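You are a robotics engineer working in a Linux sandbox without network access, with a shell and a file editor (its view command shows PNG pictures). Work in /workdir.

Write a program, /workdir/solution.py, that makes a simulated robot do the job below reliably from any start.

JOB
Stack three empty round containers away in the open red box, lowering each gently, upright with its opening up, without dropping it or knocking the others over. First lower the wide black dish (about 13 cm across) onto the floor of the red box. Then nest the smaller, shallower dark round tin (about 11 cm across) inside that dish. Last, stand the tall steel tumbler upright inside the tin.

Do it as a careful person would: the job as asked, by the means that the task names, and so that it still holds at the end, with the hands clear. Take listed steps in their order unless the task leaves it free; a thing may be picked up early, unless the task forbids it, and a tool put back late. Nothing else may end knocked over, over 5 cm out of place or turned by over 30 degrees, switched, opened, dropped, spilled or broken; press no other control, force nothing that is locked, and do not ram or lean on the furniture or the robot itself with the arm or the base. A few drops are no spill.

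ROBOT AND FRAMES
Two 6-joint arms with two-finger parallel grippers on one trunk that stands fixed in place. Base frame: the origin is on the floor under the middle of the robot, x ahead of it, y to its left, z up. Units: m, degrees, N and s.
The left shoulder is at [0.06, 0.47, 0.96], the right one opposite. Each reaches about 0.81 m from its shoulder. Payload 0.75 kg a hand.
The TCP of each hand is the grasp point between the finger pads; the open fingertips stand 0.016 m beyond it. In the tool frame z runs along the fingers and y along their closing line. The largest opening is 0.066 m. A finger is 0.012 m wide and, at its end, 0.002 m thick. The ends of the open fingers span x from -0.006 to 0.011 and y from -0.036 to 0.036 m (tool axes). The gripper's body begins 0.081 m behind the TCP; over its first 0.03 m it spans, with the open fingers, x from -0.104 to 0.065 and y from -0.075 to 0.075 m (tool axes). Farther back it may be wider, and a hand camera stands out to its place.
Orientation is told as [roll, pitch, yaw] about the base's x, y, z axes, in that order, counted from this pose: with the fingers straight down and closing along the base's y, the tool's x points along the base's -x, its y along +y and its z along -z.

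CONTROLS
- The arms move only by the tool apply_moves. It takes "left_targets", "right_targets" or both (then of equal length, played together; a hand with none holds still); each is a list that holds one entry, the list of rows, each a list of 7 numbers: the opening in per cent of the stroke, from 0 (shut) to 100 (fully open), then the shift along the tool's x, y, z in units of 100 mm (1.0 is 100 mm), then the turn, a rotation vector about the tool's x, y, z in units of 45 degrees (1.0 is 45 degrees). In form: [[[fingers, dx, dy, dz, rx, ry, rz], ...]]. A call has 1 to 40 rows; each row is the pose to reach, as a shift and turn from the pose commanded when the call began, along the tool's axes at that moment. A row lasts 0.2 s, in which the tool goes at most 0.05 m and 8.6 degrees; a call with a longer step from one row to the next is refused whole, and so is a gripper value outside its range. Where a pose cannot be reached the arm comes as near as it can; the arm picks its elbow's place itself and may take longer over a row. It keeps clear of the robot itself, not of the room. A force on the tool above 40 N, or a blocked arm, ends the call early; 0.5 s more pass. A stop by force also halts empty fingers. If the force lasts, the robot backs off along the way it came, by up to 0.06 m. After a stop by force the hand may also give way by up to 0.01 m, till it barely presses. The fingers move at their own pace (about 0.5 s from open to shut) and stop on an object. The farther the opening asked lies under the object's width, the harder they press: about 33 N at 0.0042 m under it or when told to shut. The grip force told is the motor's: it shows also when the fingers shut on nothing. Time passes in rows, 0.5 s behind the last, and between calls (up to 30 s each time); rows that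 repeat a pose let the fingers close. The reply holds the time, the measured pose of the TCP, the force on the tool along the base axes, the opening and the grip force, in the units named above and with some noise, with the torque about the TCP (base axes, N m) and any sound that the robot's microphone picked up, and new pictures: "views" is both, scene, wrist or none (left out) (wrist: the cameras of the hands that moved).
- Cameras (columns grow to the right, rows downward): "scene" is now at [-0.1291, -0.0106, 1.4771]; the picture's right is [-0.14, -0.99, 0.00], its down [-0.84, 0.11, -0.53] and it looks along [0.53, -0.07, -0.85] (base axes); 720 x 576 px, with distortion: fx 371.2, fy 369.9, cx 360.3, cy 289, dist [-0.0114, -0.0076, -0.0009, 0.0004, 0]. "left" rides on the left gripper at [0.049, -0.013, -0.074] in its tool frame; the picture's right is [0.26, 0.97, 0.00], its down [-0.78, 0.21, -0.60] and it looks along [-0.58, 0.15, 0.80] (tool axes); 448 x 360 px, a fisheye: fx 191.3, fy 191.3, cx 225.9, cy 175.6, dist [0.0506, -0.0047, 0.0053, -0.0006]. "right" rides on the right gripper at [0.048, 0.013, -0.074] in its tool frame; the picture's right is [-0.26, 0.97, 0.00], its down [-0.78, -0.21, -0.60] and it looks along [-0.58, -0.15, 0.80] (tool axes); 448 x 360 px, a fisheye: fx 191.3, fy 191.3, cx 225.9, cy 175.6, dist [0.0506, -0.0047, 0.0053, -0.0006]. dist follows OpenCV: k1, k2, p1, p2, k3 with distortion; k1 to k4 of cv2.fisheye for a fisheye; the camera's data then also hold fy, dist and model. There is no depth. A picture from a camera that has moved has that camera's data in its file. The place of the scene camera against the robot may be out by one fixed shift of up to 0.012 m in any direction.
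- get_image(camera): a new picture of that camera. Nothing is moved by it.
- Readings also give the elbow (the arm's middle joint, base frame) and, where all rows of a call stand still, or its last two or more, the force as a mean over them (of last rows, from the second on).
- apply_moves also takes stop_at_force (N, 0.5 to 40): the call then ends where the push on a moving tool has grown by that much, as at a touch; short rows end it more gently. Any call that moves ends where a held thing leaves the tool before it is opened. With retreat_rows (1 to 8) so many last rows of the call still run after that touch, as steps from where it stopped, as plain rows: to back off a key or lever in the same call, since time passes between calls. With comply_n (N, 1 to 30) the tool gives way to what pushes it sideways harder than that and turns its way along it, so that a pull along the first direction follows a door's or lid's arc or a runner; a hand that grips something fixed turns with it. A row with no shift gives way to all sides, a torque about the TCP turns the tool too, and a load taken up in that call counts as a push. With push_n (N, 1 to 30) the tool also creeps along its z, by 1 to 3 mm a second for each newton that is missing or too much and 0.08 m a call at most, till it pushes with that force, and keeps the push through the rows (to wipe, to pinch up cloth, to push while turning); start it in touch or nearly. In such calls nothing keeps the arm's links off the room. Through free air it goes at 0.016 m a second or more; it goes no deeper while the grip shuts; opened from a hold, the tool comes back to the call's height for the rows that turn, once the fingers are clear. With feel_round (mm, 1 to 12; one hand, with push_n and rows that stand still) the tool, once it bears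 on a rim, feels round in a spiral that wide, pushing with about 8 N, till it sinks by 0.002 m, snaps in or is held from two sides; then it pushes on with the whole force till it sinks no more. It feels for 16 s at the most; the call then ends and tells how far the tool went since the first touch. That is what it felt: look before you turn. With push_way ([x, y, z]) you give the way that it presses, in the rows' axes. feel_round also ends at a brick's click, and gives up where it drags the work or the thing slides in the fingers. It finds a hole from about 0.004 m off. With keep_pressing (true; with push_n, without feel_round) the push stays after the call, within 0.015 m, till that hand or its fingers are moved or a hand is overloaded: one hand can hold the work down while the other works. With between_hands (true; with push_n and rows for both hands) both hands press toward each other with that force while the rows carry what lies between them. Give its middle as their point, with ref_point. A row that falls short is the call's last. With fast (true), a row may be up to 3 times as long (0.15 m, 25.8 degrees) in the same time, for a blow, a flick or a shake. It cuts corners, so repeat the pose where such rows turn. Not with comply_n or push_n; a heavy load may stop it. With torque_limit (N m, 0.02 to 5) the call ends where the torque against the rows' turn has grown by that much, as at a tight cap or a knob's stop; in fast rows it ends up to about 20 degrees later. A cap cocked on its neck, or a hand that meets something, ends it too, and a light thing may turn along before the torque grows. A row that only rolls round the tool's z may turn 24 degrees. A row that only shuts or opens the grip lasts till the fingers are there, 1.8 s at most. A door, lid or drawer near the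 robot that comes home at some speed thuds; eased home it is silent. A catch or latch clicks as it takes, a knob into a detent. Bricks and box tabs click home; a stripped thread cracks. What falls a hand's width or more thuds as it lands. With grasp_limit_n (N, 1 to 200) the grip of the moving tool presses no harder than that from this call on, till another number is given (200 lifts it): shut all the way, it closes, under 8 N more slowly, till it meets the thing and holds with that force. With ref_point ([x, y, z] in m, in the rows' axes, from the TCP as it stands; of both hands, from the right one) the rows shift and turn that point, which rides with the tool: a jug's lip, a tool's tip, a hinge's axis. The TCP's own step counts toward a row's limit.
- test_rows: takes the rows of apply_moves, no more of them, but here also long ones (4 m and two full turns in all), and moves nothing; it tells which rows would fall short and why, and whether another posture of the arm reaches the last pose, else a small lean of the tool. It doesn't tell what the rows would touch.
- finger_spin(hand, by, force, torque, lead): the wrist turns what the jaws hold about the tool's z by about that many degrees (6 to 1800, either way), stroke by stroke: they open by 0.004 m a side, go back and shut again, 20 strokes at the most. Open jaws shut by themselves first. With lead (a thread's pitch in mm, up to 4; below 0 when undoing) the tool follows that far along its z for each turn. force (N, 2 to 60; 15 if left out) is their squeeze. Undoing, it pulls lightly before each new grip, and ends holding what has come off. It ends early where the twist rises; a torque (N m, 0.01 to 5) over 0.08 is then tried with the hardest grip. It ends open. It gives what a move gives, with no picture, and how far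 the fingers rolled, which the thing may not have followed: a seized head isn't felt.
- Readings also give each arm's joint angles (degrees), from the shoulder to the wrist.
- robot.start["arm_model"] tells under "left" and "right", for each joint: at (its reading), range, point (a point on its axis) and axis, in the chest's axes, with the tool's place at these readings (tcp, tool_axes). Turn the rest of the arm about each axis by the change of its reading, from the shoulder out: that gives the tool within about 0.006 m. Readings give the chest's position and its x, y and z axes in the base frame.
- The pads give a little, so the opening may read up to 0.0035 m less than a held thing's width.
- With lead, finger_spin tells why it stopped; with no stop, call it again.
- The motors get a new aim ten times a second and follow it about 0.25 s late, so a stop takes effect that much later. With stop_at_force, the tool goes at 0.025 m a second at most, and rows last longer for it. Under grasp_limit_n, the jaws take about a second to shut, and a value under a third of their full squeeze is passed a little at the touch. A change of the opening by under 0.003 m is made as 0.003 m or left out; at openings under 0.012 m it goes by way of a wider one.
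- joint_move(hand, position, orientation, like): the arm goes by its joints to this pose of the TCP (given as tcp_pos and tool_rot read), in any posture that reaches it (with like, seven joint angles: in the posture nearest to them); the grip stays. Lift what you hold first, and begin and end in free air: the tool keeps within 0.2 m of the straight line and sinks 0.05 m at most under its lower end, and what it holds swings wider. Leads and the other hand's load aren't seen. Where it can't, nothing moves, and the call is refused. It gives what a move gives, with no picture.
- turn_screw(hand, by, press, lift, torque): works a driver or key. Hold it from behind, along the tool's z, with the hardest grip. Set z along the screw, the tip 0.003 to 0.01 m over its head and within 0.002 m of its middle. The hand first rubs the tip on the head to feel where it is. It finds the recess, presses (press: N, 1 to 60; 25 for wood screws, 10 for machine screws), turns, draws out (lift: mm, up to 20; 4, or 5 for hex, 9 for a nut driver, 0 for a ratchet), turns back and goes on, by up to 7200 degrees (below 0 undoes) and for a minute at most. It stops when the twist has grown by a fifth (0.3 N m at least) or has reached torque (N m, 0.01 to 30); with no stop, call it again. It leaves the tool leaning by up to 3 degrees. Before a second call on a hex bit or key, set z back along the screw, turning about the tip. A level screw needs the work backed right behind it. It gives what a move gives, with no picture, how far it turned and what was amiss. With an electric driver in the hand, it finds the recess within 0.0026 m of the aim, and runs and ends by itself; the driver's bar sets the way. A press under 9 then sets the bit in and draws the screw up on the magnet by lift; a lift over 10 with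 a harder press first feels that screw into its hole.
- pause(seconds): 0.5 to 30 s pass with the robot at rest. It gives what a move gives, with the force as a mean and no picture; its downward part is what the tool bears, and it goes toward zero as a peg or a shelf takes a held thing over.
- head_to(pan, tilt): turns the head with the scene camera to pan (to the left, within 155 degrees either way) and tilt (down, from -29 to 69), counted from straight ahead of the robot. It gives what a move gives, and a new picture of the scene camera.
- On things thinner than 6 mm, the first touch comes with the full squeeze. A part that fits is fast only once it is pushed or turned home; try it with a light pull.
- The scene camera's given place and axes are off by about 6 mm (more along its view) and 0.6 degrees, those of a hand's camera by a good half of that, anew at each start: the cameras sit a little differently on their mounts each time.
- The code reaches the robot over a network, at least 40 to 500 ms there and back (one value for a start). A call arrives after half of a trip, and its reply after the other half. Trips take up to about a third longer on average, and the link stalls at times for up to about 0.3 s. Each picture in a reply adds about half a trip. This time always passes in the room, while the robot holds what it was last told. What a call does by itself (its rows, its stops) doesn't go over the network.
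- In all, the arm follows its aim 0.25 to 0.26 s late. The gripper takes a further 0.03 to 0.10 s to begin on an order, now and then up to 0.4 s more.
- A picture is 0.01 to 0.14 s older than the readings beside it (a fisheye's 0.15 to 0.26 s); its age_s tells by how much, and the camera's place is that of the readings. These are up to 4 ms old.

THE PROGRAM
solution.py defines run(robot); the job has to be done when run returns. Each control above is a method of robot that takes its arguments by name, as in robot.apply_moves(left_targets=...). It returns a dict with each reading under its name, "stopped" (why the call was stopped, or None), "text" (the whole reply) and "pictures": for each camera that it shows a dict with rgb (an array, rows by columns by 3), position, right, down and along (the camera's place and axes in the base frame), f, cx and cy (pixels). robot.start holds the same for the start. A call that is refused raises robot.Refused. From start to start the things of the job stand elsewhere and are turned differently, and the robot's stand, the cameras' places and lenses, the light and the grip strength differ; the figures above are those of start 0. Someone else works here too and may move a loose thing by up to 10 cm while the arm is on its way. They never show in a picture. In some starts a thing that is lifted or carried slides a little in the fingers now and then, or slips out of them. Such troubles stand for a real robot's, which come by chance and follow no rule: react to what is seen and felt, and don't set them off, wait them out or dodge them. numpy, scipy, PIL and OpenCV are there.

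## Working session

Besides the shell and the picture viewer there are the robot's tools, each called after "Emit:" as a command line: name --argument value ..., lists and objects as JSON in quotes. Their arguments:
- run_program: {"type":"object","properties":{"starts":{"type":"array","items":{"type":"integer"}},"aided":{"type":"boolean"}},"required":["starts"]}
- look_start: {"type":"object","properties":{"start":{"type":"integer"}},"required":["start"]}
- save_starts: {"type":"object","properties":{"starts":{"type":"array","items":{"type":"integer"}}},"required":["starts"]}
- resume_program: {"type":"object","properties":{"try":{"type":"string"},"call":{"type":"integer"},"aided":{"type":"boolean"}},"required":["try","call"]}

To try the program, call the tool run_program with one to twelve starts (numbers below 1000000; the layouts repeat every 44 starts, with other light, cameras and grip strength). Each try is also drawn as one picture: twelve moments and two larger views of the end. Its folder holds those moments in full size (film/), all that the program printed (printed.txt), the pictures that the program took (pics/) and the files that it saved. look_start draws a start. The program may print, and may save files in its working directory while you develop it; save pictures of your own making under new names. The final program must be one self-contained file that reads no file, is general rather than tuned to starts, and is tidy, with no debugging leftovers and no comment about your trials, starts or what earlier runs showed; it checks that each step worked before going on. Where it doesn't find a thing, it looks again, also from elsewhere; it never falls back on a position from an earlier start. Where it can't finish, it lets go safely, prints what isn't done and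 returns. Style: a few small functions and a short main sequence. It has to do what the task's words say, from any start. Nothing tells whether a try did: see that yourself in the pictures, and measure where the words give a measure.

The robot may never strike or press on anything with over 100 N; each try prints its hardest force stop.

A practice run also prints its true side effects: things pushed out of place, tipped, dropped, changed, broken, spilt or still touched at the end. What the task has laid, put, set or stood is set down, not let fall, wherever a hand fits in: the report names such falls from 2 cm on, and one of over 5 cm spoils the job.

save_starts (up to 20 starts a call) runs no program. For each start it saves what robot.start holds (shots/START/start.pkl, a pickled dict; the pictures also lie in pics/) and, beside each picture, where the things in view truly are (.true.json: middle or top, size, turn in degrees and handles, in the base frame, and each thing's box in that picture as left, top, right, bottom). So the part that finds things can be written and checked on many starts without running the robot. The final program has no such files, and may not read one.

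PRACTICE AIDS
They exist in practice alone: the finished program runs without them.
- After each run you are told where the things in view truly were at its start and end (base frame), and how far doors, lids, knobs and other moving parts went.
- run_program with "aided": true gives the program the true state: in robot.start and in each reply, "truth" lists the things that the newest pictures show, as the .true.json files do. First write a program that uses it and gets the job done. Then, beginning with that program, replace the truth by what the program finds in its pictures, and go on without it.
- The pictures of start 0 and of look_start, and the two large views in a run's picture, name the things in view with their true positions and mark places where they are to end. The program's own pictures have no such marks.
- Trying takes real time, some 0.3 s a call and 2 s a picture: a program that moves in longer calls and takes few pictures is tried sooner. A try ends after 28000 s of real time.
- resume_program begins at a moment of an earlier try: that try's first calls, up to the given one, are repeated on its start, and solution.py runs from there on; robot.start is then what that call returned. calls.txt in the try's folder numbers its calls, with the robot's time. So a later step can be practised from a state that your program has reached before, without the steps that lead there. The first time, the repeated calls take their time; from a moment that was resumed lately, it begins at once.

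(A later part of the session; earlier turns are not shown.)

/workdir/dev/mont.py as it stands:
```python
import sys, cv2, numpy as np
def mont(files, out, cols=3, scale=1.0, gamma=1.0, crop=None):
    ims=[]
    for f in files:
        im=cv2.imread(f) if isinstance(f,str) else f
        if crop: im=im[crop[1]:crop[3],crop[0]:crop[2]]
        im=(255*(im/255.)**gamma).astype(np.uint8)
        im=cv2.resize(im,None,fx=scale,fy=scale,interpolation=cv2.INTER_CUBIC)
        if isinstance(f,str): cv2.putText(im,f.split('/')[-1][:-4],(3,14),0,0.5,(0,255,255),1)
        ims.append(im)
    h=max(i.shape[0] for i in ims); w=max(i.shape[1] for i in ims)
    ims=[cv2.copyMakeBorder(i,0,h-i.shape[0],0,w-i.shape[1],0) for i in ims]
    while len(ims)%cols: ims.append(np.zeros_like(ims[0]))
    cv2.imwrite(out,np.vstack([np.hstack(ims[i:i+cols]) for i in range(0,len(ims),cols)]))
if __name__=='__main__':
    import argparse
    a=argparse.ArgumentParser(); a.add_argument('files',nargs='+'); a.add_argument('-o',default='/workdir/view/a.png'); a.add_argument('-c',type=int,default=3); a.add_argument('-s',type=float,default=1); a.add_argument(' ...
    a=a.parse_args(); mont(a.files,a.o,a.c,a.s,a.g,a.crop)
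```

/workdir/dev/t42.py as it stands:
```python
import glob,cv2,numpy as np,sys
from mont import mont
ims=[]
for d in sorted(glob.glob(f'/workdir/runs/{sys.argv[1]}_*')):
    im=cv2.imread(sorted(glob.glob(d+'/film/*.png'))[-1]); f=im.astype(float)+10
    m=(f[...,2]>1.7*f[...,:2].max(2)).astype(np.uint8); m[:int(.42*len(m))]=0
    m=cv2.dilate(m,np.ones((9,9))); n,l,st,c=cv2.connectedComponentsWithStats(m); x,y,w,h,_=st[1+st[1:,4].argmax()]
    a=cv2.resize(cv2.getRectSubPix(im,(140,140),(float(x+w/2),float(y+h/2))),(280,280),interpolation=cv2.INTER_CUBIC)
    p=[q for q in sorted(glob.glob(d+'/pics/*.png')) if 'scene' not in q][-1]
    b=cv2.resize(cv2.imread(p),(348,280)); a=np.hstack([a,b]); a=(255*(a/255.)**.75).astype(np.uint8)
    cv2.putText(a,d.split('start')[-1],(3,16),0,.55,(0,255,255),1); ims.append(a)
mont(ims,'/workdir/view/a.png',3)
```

View /workdir/view/a.png

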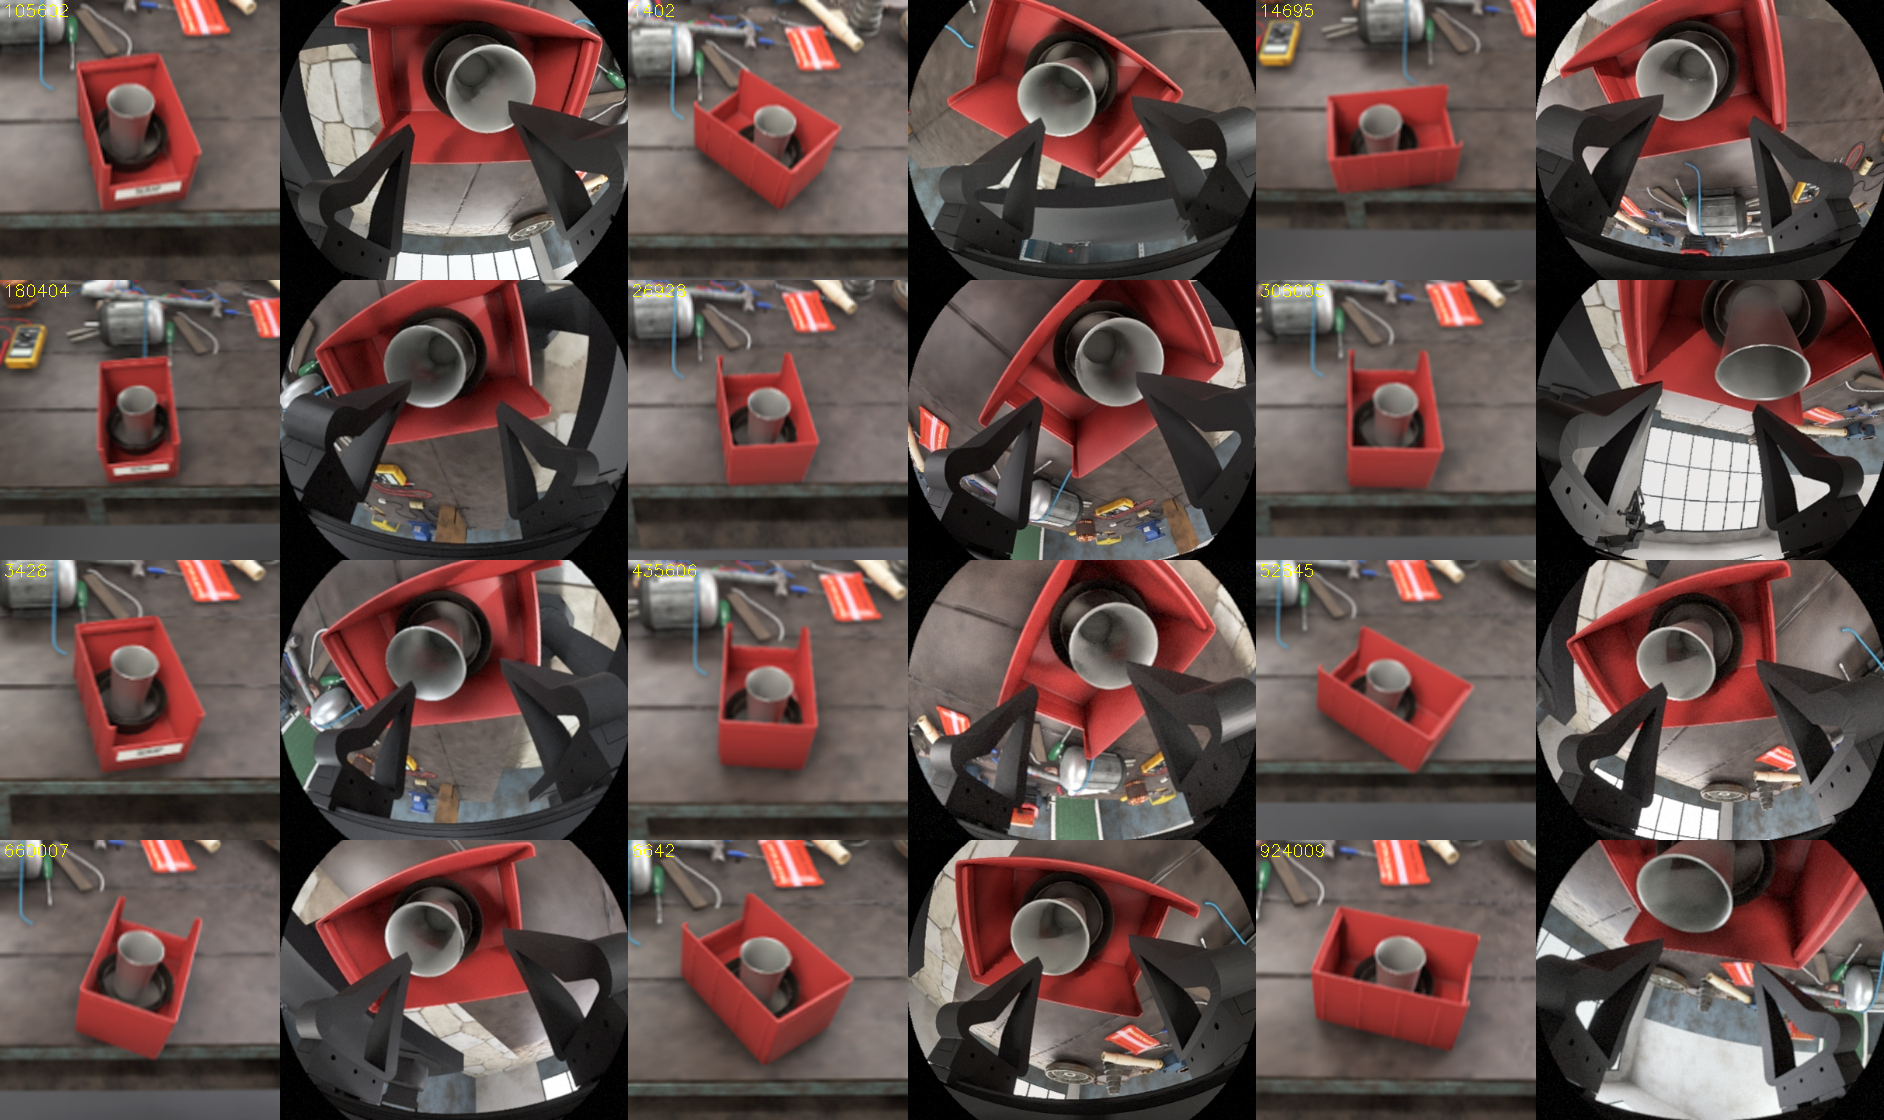

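Emit:
run_program --starts '[4437,13220,22039,39641,70421,110025,180436,264010,396012,528019,748028,968035]' --aided false

```text
start 4437: the program ran to its end; ended at 483 s after 221 calls; force stops 0; side effects: none; picture: runs/022_start4437/film.png
truly, at the start (base frame, m): black parts dish middle [0.474, -0.235, 0.773], turned 130.0 degrees; scrap box middle [0.491, 0.062, 0.812], turned 96.0 degrees; round tin middle [0.521, 0.228, 0.766], turned 97.0 degrees; steel tumbler middle [0.503, 0.47, 0.807], turned 34.0 degrees
truly, at the end (base frame, m): black parts dish middle [0.519, 0.066, 0.777], turned 162.0 degrees; scrap box middle [0.493, 0.06, 0.813], turned 96.0 degrees; round tin middle [0.521, 0.066, 0.774], turned 157.0 degrees; steel tumbler middle [0.518, 0.062, 0.819], turned 52.0 degrees
truly, parts that move: cooler motor shaft turns from 0 (shut) to 360 (open) degrees: -0 at the start, -0 to -0 on the way, -0 at the end; tester dial turns from 0 (shut) to 110 (open) degrees: 0 at the start, 0 to 0 on the way, 0 at the end
Starting afresh: the dish seems to have moved.
The dish, the tin and the tumbler are stacked in the box.

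start 13220: the program ran to its end; ended at 311 s after 156 calls; force stops 0; side effects: none; picture: runs/022_start13220/film.png
truly, at the start (base frame, m): black parts dish middle [0.363, -0.247, 0.773], turned -94.0 degrees; scrap box middle [0.42, -0.001, 0.812], turned 119.0 degrees; round tin middle [0.421, 0.244, 0.766], turned -125.0 degrees; steel tumbler middle [0.479, 0.461, 0.807], turned 104.0 degrees
truly, at the end (base frame, m): black parts dish middle [0.434, 0.011, 0.777], turned -132.0 degrees; scrap box middle [0.42, 0.0, 0.813], turned 119.0 degrees; round tin middle [0.434, 0.012, 0.774], turned -34.0 degrees; steel tumbler middle [0.438, 0.008, 0.819], turned 92.0 degrees
truly, parts that move: cooler motor shaft turns from 0 (shut) to 360 (open) degrees: -0 at the start, -0 to -0 on the way, -0 at the end; tester dial turns from 0 (shut) to 110 (open) degrees: 0 at the start, 0 to 0 on the way, 0 at the end
The dish, the tin and the tumbler are stacked in the box.

start 22039: the program ran to its end; ended at 376 s after 182 calls; force stops 0; side effects: none; picture: runs/022_start22039/film.png
truly, at the start (base frame, m): black parts dish middle [0.515, -0.172, 0.773], turned -118.0 degrees; scrap box middle [0.439, 0.022, 0.812], turned -92.0 degrees; round tin middle [0.474, 0.191, 0.766], turned 22.0 degrees; steel tumbler middle [0.451, 0.437, 0.807], turned -5.0 degrees
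truly, at the end (base frame, m): black parts dish middle [0.438, 0.021, 0.777], turned -106.0 degrees; scrap box middle [0.439, 0.021, 0.813], turned -92.0 degrees; round tin middle [0.439, 0.022, 0.774], turned 76.0 degrees; steel tumbler middle [0.438, 0.022, 0.819], turned -34.0 degrees
truly, parts that move: cooler motor shaft turns from 0 (shut) to 360 (open) degrees: -0 at the start, -0 to -0 on the way, -0 at the end; tester dial turns from 0 (shut) to 110 (open) degrees: 0 at the start, 0 to 0 on the way, 0 at the end
Starting afresh: the tin seems to have moved.
The dish, the tin and the tumbler are stacked in the box.

start 39641: the program ran to its end; ended at 300 s after 159 calls; force stops 0; side effects: none; picture: runs/022_start39641/film.png
truly, at the start (base frame, m): black parts dish middle [0.425, -0.392, 0.773], turned 179.0 degrees; scrap box middle [0.358, -0.123, 0.812], turned 177.0 degrees; round tin middle [0.362, 0.189, 0.766], turned 26.0 degrees; steel tumbler middle [0.468, 0.398, 0.807], turned -134.0 degrees
truly, at the end (base frame, m): black parts dish middle [0.361, -0.118, 0.777], turned -169.0 degrees; scrap box middle [0.358, -0.123, 0.813], turned 177.0 degrees; round tin middle [0.359, -0.119, 0.774], turned -37.0 degrees; steel tumbler middle [0.362, -0.119, 0.819], turned 142.0 degrees
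truly, parts that move: tester dial turns from 0 (shut) to 110 (open) degrees: 0 at the start, 0 to 0 on the way, 0 at the end; cooler motor shaft turns from 0 (shut) to 360 (open) degrees: -0 at the start, -0 to -0 on the way, -0 at the end
The dish, the tin and the tumbler are stacked in the box.

start 70421: the program ran to its end; ended at 453 s after 224 calls; force stops 0; side effects: none; picture: runs/022_start70421/film.png
truly, at the start (base frame, m): black parts dish middle [0.439, -0.401, 0.773], turned -144.0 degrees; scrap box middle [0.531, -0.211, 0.812], turned 91.0 degrees; round tin middle [0.398, 0.019, 0.766], turned -88.0 degrees; steel tumbler middle [0.593, 0.084, 0.807], turned 92.0 degrees
truly, at the end (base frame, m): black parts dish middle [0.509, -0.214, 0.777], turned -12.0 degrees; scrap box middle [0.531, -0.211, 0.813], turned 91.0 degrees; round tin middle [0.508, -0.214, 0.774], turned 132.0 degrees; steel tumbler middle [0.506, -0.215, 0.819], turned 49.0 degrees
truly, parts that move: cooler motor shaft turns from 0 (shut) to 360 (open) degrees: -0 at the start, -0 to -0 on the way, -0 at the end; tester dial turns from 0 (shut) to 110 (open) degrees: 0 at the start, 0 to 0 on the way, 0 at the end
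Starting afresh: the right hand does not see the tin.
The dish, the tin and the tumbler are stacked in the box.

start 110025: the program ran to its end; ended at 418 s after 209 calls; force stops 0; side effects: none; picture: runs/022_start110025/film.png
truly, at the start (base frame, m): black parts dish middle [0.416, -0.323, 0.773], turned -94.0 degrees; scrap box middle [0.437, -0.091, 0.812], turned 161.0 degrees; round tin middle [0.577, 0.123, 0.766], turned -102.0 degrees; steel tumbler middle [0.436, 0.337, 0.807], turned -85.0 degrees
truly, at the end (base frame, m): black parts dish middle [0.424, -0.126, 0.777], turned 109.0 degrees; scrap box middle [0.438, -0.091, 0.813], turned 161.0 degrees; round tin middle [0.423, -0.127, 0.774], turned 76.0 degrees; steel tumbler middle [0.426, -0.127, 0.819], turned -157.0 degrees
truly, parts that move: tester dial turns from 0 (shut) to 110 (open) degrees: 0 at the start, 0 to 0 on the way, 0 at the end; cooler motor shaft turns from 0 (shut) to 360 (open) degrees: -0 at the start, -0 to -0 on the way, -0 at the end
The dish, the tin and the tumbler are stacked in the box.

start 180436: the program ran to its end; ended at 520 s after 260 calls; force stops 1, the hardest at 40 N; side effects: none; picture: runs/022_start180436/film.png
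truly, at the start (base frame, m): black parts dish middle [0.378, -0.419, 0.773], turned -50.0 degrees; scrap box middle [0.542, -0.122, 0.812], turned 151.0 degrees; round tin middle [0.363, 0.162, 0.766], turned 19.0 degrees; steel tumbler middle [0.548, 0.332, 0.807], turned 88.0 degrees
truly, at the end (base frame, m): black parts dish middle [0.552, -0.105, 0.777], turned 114.0 degrees; scrap box middle [0.542, -0.122, 0.813], turned 151.0 degrees; round tin middle [0.552, -0.103, 0.774], turned 66.0 degrees; steel tumbler middle [0.554, -0.103, 0.819], turned 118.0 degrees
truly, parts that move: cooler motor shaft turns from 0 (shut) to 360 (open) degrees: -0 at the start, -0 to -0 on the way, -0 at the end; tester dial turns from 0 (shut) to 110 (open) degrees: 0 at the start, 0 to 0 on the way, 0 at the end
The dish, the tin and the tumbler are stacked in the box.

start 264010: the program ran to its end; ended at 323 s after 164 calls; force stops 0; side effects: none; picture: runs/022_start264010/film.png
truly, at the start (base frame, m): black parts dish middle [0.472, -0.302, 0.773], turned 41.0 degrees; scrap box middle [0.43, -0.087, 0.812], turned 90.0 degrees; round tin middle [0.399, 0.063, 0.766], turned 87.0 degrees; steel tumbler middle [0.483, 0.259, 0.807], turned 54.0 degrees
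truly, at the end (base frame, m): black parts dish middle [0.408, -0.094, 0.777], turned -138.0 degrees; scrap box middle [0.429, -0.092, 0.813], turned 90.0 degrees; round tin middle [0.408, -0.096, 0.774], turned -90.0 degrees; steel tumbler middle [0.407, -0.097, 0.819], turned 66.0 degrees
truly, parts that move: cooler motor shaft turns from 0 (shut) to 360 (open) degrees: -0 at the start, -0 to -0 on the way, -0 at the end; tester dial turns from 0 (shut) to 110 (open) degrees: 0 at the start, 0 to 0 on the way, 0 at the end
The dish, the tin and the tumbler are stacked in the box.

start 396012: the program ran to its end; ended at 579 s after 274 calls; force stops 11, the hardest at 40 N; side effects: none; picture: runs/022_start396012/film.png
truly, at the start (base frame, m): black parts dish middle [0.439, -0.184, 0.773], turned 122.0 degrees; scrap box middle [0.47, 0.064, 0.812], turned 132.0 degrees; round tin middle [0.416, 0.297, 0.766], turned -180.0 degrees; steel tumbler middle [0.569, 0.334, 0.807], turned 31.0 degrees
truly, at the end (base frame, m): black parts dish middle [0.496, 0.095, 0.777], turned 156.0 degrees; scrap box middle [0.468, 0.068, 0.813], turned 133.0 degrees; round tin middle [0.496, 0.097, 0.774], turned -82.0 degrees; steel tumbler middle [0.494, 0.092, 0.819], turned 102.0 degrees
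truly, parts that move: cooler motor shaft turns from 0 (shut) to 360 (open) degrees: -0 at the start, -0 to -0 on the way, -0 at the end; tester dial turns from 0 (shut) to 110 (open) degrees: 0 at the start, 0 to 0 on the way, 0 at the end
Starting afresh: the left arm was stopped: stopped in row 6 (left hand): the force on the tool passed its limit at 40 N (the readings are from after the stop); the commanded pose is now the measured one.
Starting afresh: the left arm was stopped: stopped in row 5 (left hand): the force on the tool passed its limit at 40 N (the readings are from after the stop); the commanded pose is now the measured one.
Starting afresh: the left arm was stopped: stopped in row 5 (left hand): the force on the tool passed its limit at 40 N (the readings are from after the stop); the commanded pose is now the measured one.
Starting afresh: the left arm was stopped: stopped in row 3 (left hand): the force on the tool passed its limit at 40 N (the readings are from after the stop); the commanded pose is now the measured one.
The dish, the tin and the tumbler are stacked in the box.

start 528019: the program ran to its end; ended at 304 s after 162 calls; force stops 0; side effects: none; picture: runs/022_start528019/film.png
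truly, at the start (base frame, m): black parts dish middle [0.503, -0.342, 0.773], turned -148.0 degrees; scrap box middle [0.438, -0.038, 0.812], turned 179.0 degrees; round tin middle [0.372, 0.158, 0.766], turned 10.0 degrees; steel tumbler middle [0.36, 0.298, 0.807], turned -172.0 degrees
truly, at the end (base frame, m): black parts dish middle [0.436, 0.001, 0.777], turned 20.0 degrees; scrap box middle [0.438, -0.038, 0.813], turned 179.0 degrees; round tin middle [0.436, 0.0, 0.774], turned -79.0 degrees; steel tumbler middle [0.435, -0.001, 0.819], turned 177.0 degrees
truly, parts that move: cooler motor shaft turns from 0 (shut) to 360 (open) degrees: -0 at the start, -0 to -0 on the way, -0 at the end; tester dial turns from 0 (shut) to 110 (open) degrees: 0 at the start, 0 to 0 on the way, 0 at the end
The dish, the tin and the tumbler are stacked in the box.

start 748028: the program ran to its end; ended at 353 s after 161 calls; force stops 1, the hardest at 40 N; side effects: none; picture: runs/022_start748028/film.png
truly, at the start (base frame, m): black parts dish middle [0.439, -0.286, 0.773], turned 135.0 degrees; scrap box middle [0.425, 0.004, 0.812], turned 47.0 degrees; round tin middle [0.508, 0.233, 0.766], turned 90.0 degrees; steel tumbler middle [0.373, 0.4, 0.807], turned 57.0 degrees
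truly, at the end (base frame, m): black parts dish middle [0.419, 0.001, 0.777], turned -84.0 degrees; scrap box middle [0.421, -0.001, 0.813], turned 47.0 degrees; round tin middle [0.42, 0.0, 0.774], turned 133.0 degrees; steel tumbler middle [0.416, -0.003, 0.819], turned 58.0 degrees
truly, parts that move: cooler motor shaft turns from 0 (shut) to 360 (open) degrees: -0 at the start, -0 to -0 on the way, -0 at the end; tester dial turns from 0 (shut) to 110 (open) degrees: 0 at the start, 0 to 0 on the way, 0 at the end
The dish, the tin and the tumbler are stacked in the box.

start 968035: the program ran to its end; ended at 384 s after 210 calls; force stops 0; side effects: none; picture: runs/022_start968035/film.png
truly, at the start (base frame, m): black parts dish middle [0.373, -0.206, 0.773], turned 27.0 degrees; scrap box middle [0.411, 0.117, 0.812], turned -79.0 degrees; round tin middle [0.39, 0.283, 0.766], turned 90.0 degrees; steel tumbler middle [0.407, 0.411, 0.807], turned -131.0 degrees
truly, at the end (base frame, m): black parts dish middle [0.422, 0.116, 0.777], turned -125.0 degrees; scrap box middle [0.412, 0.116, 0.813], turned -79.0 degrees; round tin middle [0.423, 0.116, 0.774], turned 144.0 degrees; steel tumbler middle [0.42, 0.116, 0.819], turned 137.0 degrees
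truly, parts that move: cooler motor shaft turns from 0 (shut) to 360 (open) degrees: -0 at the start, -0 to -0 on the way, -0 at the end; tester dial turns from 0 (shut) to 110 (open) degrees: 0 at the start, 0 to 0 on the way, 0 at the end
The dish, the tin and the tumbler are stacked in the box.
```

```bash
cd /workdir/dev; python t42.py 022; ls ../runs | tail -15; cat ../runs/022_start396012/printed.txt; wc -l ../solution.py
```

```text
021_start660007
021_start6642
021_start924009
022_start110025
022_start13220
022_start180436
022_start22039
022_start264010
022_start396012
022_start39641
022_start4437
022_start528019
022_start70421
022_start748028
022_start968035
Starting afresh: the left arm was stopped: stopped in row 6 (left hand): the force on the tool passed its limit at 40 N (the readings are from after the stop); the commanded pose is now the measured one.
Starting afresh: the left arm was stopped: stopped in row 5 (left hand): the force on the tool passed its limit at 40 N (the readings are from after the stop); the commanded pose is now the measured one.
Starting afresh: the left arm was stopped: stopped in row 5 (left hand): the force on the tool passed its limit at 40 N (the readings are from after the stop); the commanded pose is now the measured one.
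Starting afresh: the left arm was stopped: stopped in row 3 (left hand): the force on the tool passed its limit at 40 N (the readings are from after the stop); the commanded pose is now the measured one.
The dish, the tin and the tumbler are stacked in the box.
1092 ../solution.py
```

View /workdir/view/a.png

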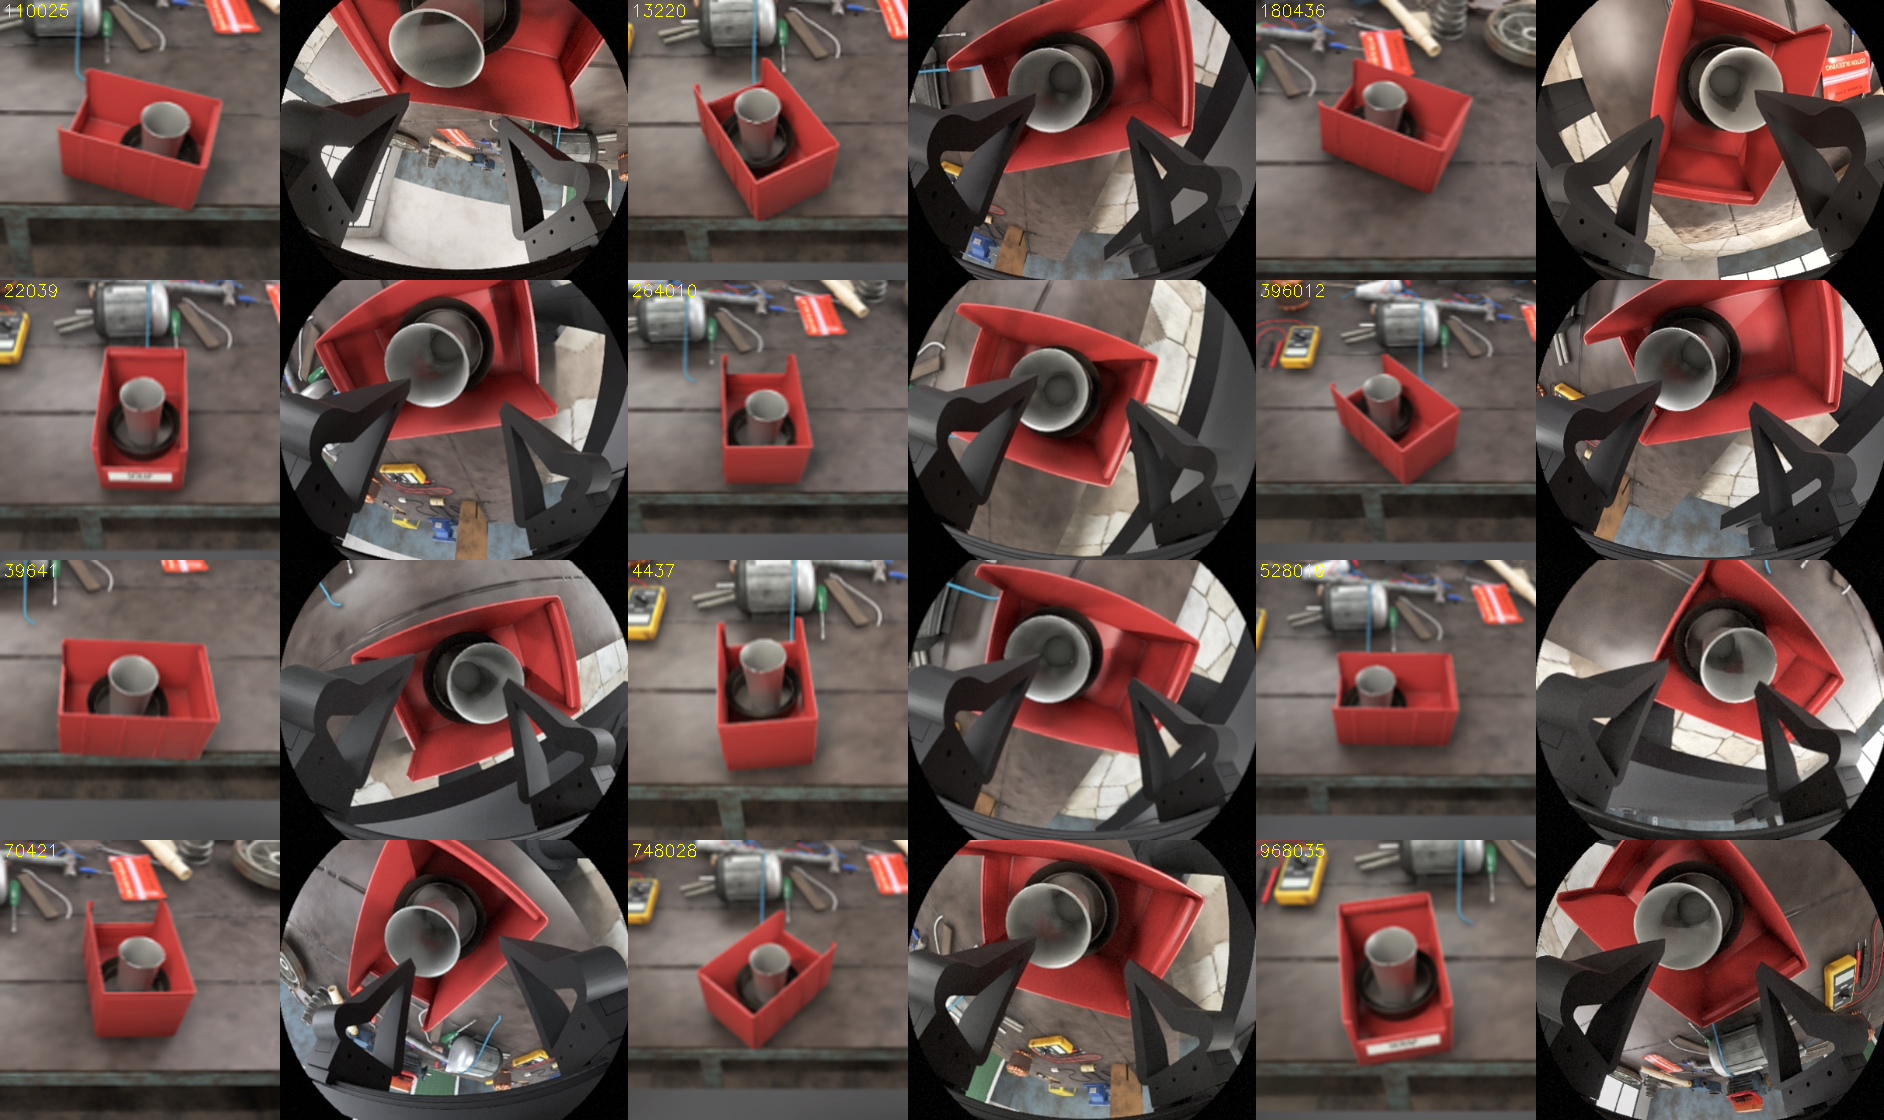

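```bash
cd /workdir/runs/022_start396012; ls; ls film | head -20; ls pics | wc -l; wc calls.txt; cut -c1-230 calls.txt | head -220
```

```text
calls.txt
film
film.png
pics
printed.txt
solution.py
00_0s.png
01_41s.png
02_77s.png
03_99s.png
04_135s.png
05_191s.png
06_262s.png
07_345s.png
08_423s.png
09_477s.png
10_539s.png
11_579s.png
150
 274 1096 6282 calls.txt
1 4.2 s apply_moves
2 11.5 s apply_moves
3 14.4 s apply_moves
4 15.7 s head_to
5 19.4 s get_image
6 27.1 s apply_moves
7 32.9 s apply_moves
8 33.0 s get_image
9 33.5 s get_image
10 34.1 s get_image
11 41.3 s apply_moves
12 48.6 s apply_moves
13 48.8 s get_image
14 56.5 s apply_moves
15 62.4 s apply_moves
16 62.6 s get_image
17 63.3 s get_image
18 70.6 s apply_moves
19 76.7 s apply_moves
20 77.9 s head_to
21 92.2 s apply_moves
22 93.8 s apply_moves
23 94.0 s get_image
24 94.6 s get_image
25 97.2 s apply_moves
26 97.4 s get_image
27 99.2 s apply_moves
28 100.8 s apply_moves
29 102.3 s apply_moves
30 103.6 s apply_moves
31 103.8 s get_image
32 105.7 s apply_moves
33 107.8 s apply_moves
34 108.1 s get_image
35 111.4 s apply_moves
36 111.6 s get_image
37 120.1 s apply_moves
38 120.3 s get_image
39 120.8 s get_image
40 122.8 s apply_moves
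41 124.1 s apply_moves
42 124.3 s get_image
43 126.1 s apply_moves
44 127.6 s apply_moves
45 129.1 s apply_moves
46 129.3 s get_image
47 131.1 s apply_moves
48 132.8 s apply_moves
49 134.5 s apply_moves
50 135.7 s apply_moves
51 136.8 s apply_moves
52 137.9 s apply_moves
53 138.9 s apply_moves
54 140.1 s apply_moves
55 141.1 s apply_moves
56 142.8 s apply_moves
57 145.6 s apply_moves
58 145.8 s get_image
59 148.7 s apply_moves
60 151.0 s apply_moves
61 156.9 s apply_moves
62 158.1 s head_to
63 172.2 s apply_moves
64 179.2 s apply_moves
65 180.9 s apply_moves
66 181.1 s get_image
67 181.5 s get_image
68 184.0 s apply_moves
69 184.2 s get_image
70 186.2 s apply_moves
71 187.9 s apply_moves
72 189.7 s apply_moves
73 191.2 s apply_moves
74 192.9 s apply_moves
75 194.2 s apply_moves
76 194.4 s get_image
77 196.4 s apply_moves
78 198.9 s apply_moves
79 199.1 s get_image
80 203.7 s apply_moves
81 204.8 s apply_moves
82 205.0 s get_image
83 210.0 s apply_moves
84 211.7 s apply_moves
85 211.9 s get_image
86 212.3 s get_image
87 214.3 s apply_moves
88 216.2 s apply_moves
89 216.4 s get_image
90 218.6 s apply_moves
91 220.3 s apply_moves
92 222.2 s apply_moves
93 223.9 s apply_moves
94 224.1 s get_image
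95 226.2 s apply_moves
96 228.6 s apply_moves
97 230.3 s apply_moves
98 231.4 s apply_moves
99 232.5 s apply_moves
100 233.6 s apply_moves
101 234.7 s apply_moves
102 235.8 s apply_moves
103 236.9 s apply_moves
104 238.0 s apply_moves
105 239.1 s apply_moves
106 241.7 s apply_moves
107 244.4 s apply_moves
108 245.9 s apply_moves
109 247.2 s apply_moves
110 248.5 s apply_moves
111 248.6 s get_image
112 251.4 s apply_moves
113 254.3 s apply_moves
114 255.4 s apply_moves
115 262.4 s apply_moves
116 270.1 s apply_moves
117 271.6 s apply_moves
118 272.8 s head_to
119 286.9 s apply_moves
120 293.9 s apply_moves
121 295.6 s apply_moves
122 295.8 s get_image
123 296.3 s get_image
124 299.4 s apply_moves
125 300.9 s apply_moves
126 301.8 s apply_moves
127 302.0 s get_image
128 304.0 s apply_moves
129 305.7 s apply_moves
130 307.4 s apply_moves
131 309.1 s apply_moves
132 310.6 s apply_moves
133 312.2 s apply_moves
134 313.8 s apply_moves
135 313.9 s get_image
136 315.9 s apply_moves
137 318.0 s apply_moves
138 318.2 s get_image
139 321.2 s apply_moves
140 322.9 s apply_moves
141 324.6 s apply_moves
142 326.6 s apply_moves
143 327.5 s apply_moves
144 329.0 s apply_moves
145 330.7 s apply_moves
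146 332.0 s apply_moves
147 338.9 s apply_moves
148 344.2 s apply_moves
149 345.4 s head_to
150 360.8 s apply_moves
151 364.9 s apply_moves
152 365.1 s get_image
153 365.5 s get_image
154 367.6 s apply_moves
155 369.3 s apply_moves
156 370.8 s apply_moves
157 371.7 s apply_moves
158 371.9 s get_image
159 373.7 s apply_moves
160 375.2 s apply_moves
161 376.7 s apply_moves
162 377.8 s apply_moves
163 378.0 s get_image
164 379.8 s apply_moves
165 381.3 s apply_moves
166 382.8 s apply_moves
167 383.9 s apply_moves
168 385.0 s apply_moves
169 386.1 s apply_moves
170 387.2 s apply_moves
171 388.3 s apply_moves
172 390.8 s apply_moves
173 393.1 s apply_moves
174 395.0 s apply_moves
175 395.2 s get_image
176 397.9 s apply_moves
177 399.8 s apply_moves
178 400.0 s get_image
179 407.7 s apply_moves
180 411.4 s apply_moves
181 412.6 s head_to
182 421.4 s apply_moves
183 423.1 s apply_moves
184 423.4 s get_image
185 423.9 s get_image
186 426.4 s apply_moves
187 426.6 s get_image
188 428.4 s apply_moves
189 430.0 s apply_moves
190 431.7 s apply_moves
191 432.9 s apply_moves
192 433.1 s get_image
193 435.0 s apply_moves
194 437.1 s apply_moves
195 437.3 s get_image
196 440.7 s apply_moves
197 440.9 s get_image
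198 448.3 s apply_moves
199 452.9 s apply_moves
200 453.2 s get_image
201 453.5 s get_image
202 455.6 s apply_moves
203 457.3 s apply_moves
204 457.5 s get_image
205 459.6 s apply_moves
206 461.3 s apply_moves
207 463.0 s apply_moves
208 464.1 s apply_moves
209 464.3 s get_image
210 466.1 s apply_moves
211 467.8 s apply_moves
212 469.3 s apply_moves
213 470.6 s apply_moves
214 471.7 s apply_moves
215 472.8 s apply_moves
216 473.9 s apply_moves
217 475.0 s apply_moves
218 476.1 s apply_moves
219 477.2 s apply_moves
220 479.1 s apply_moves
```

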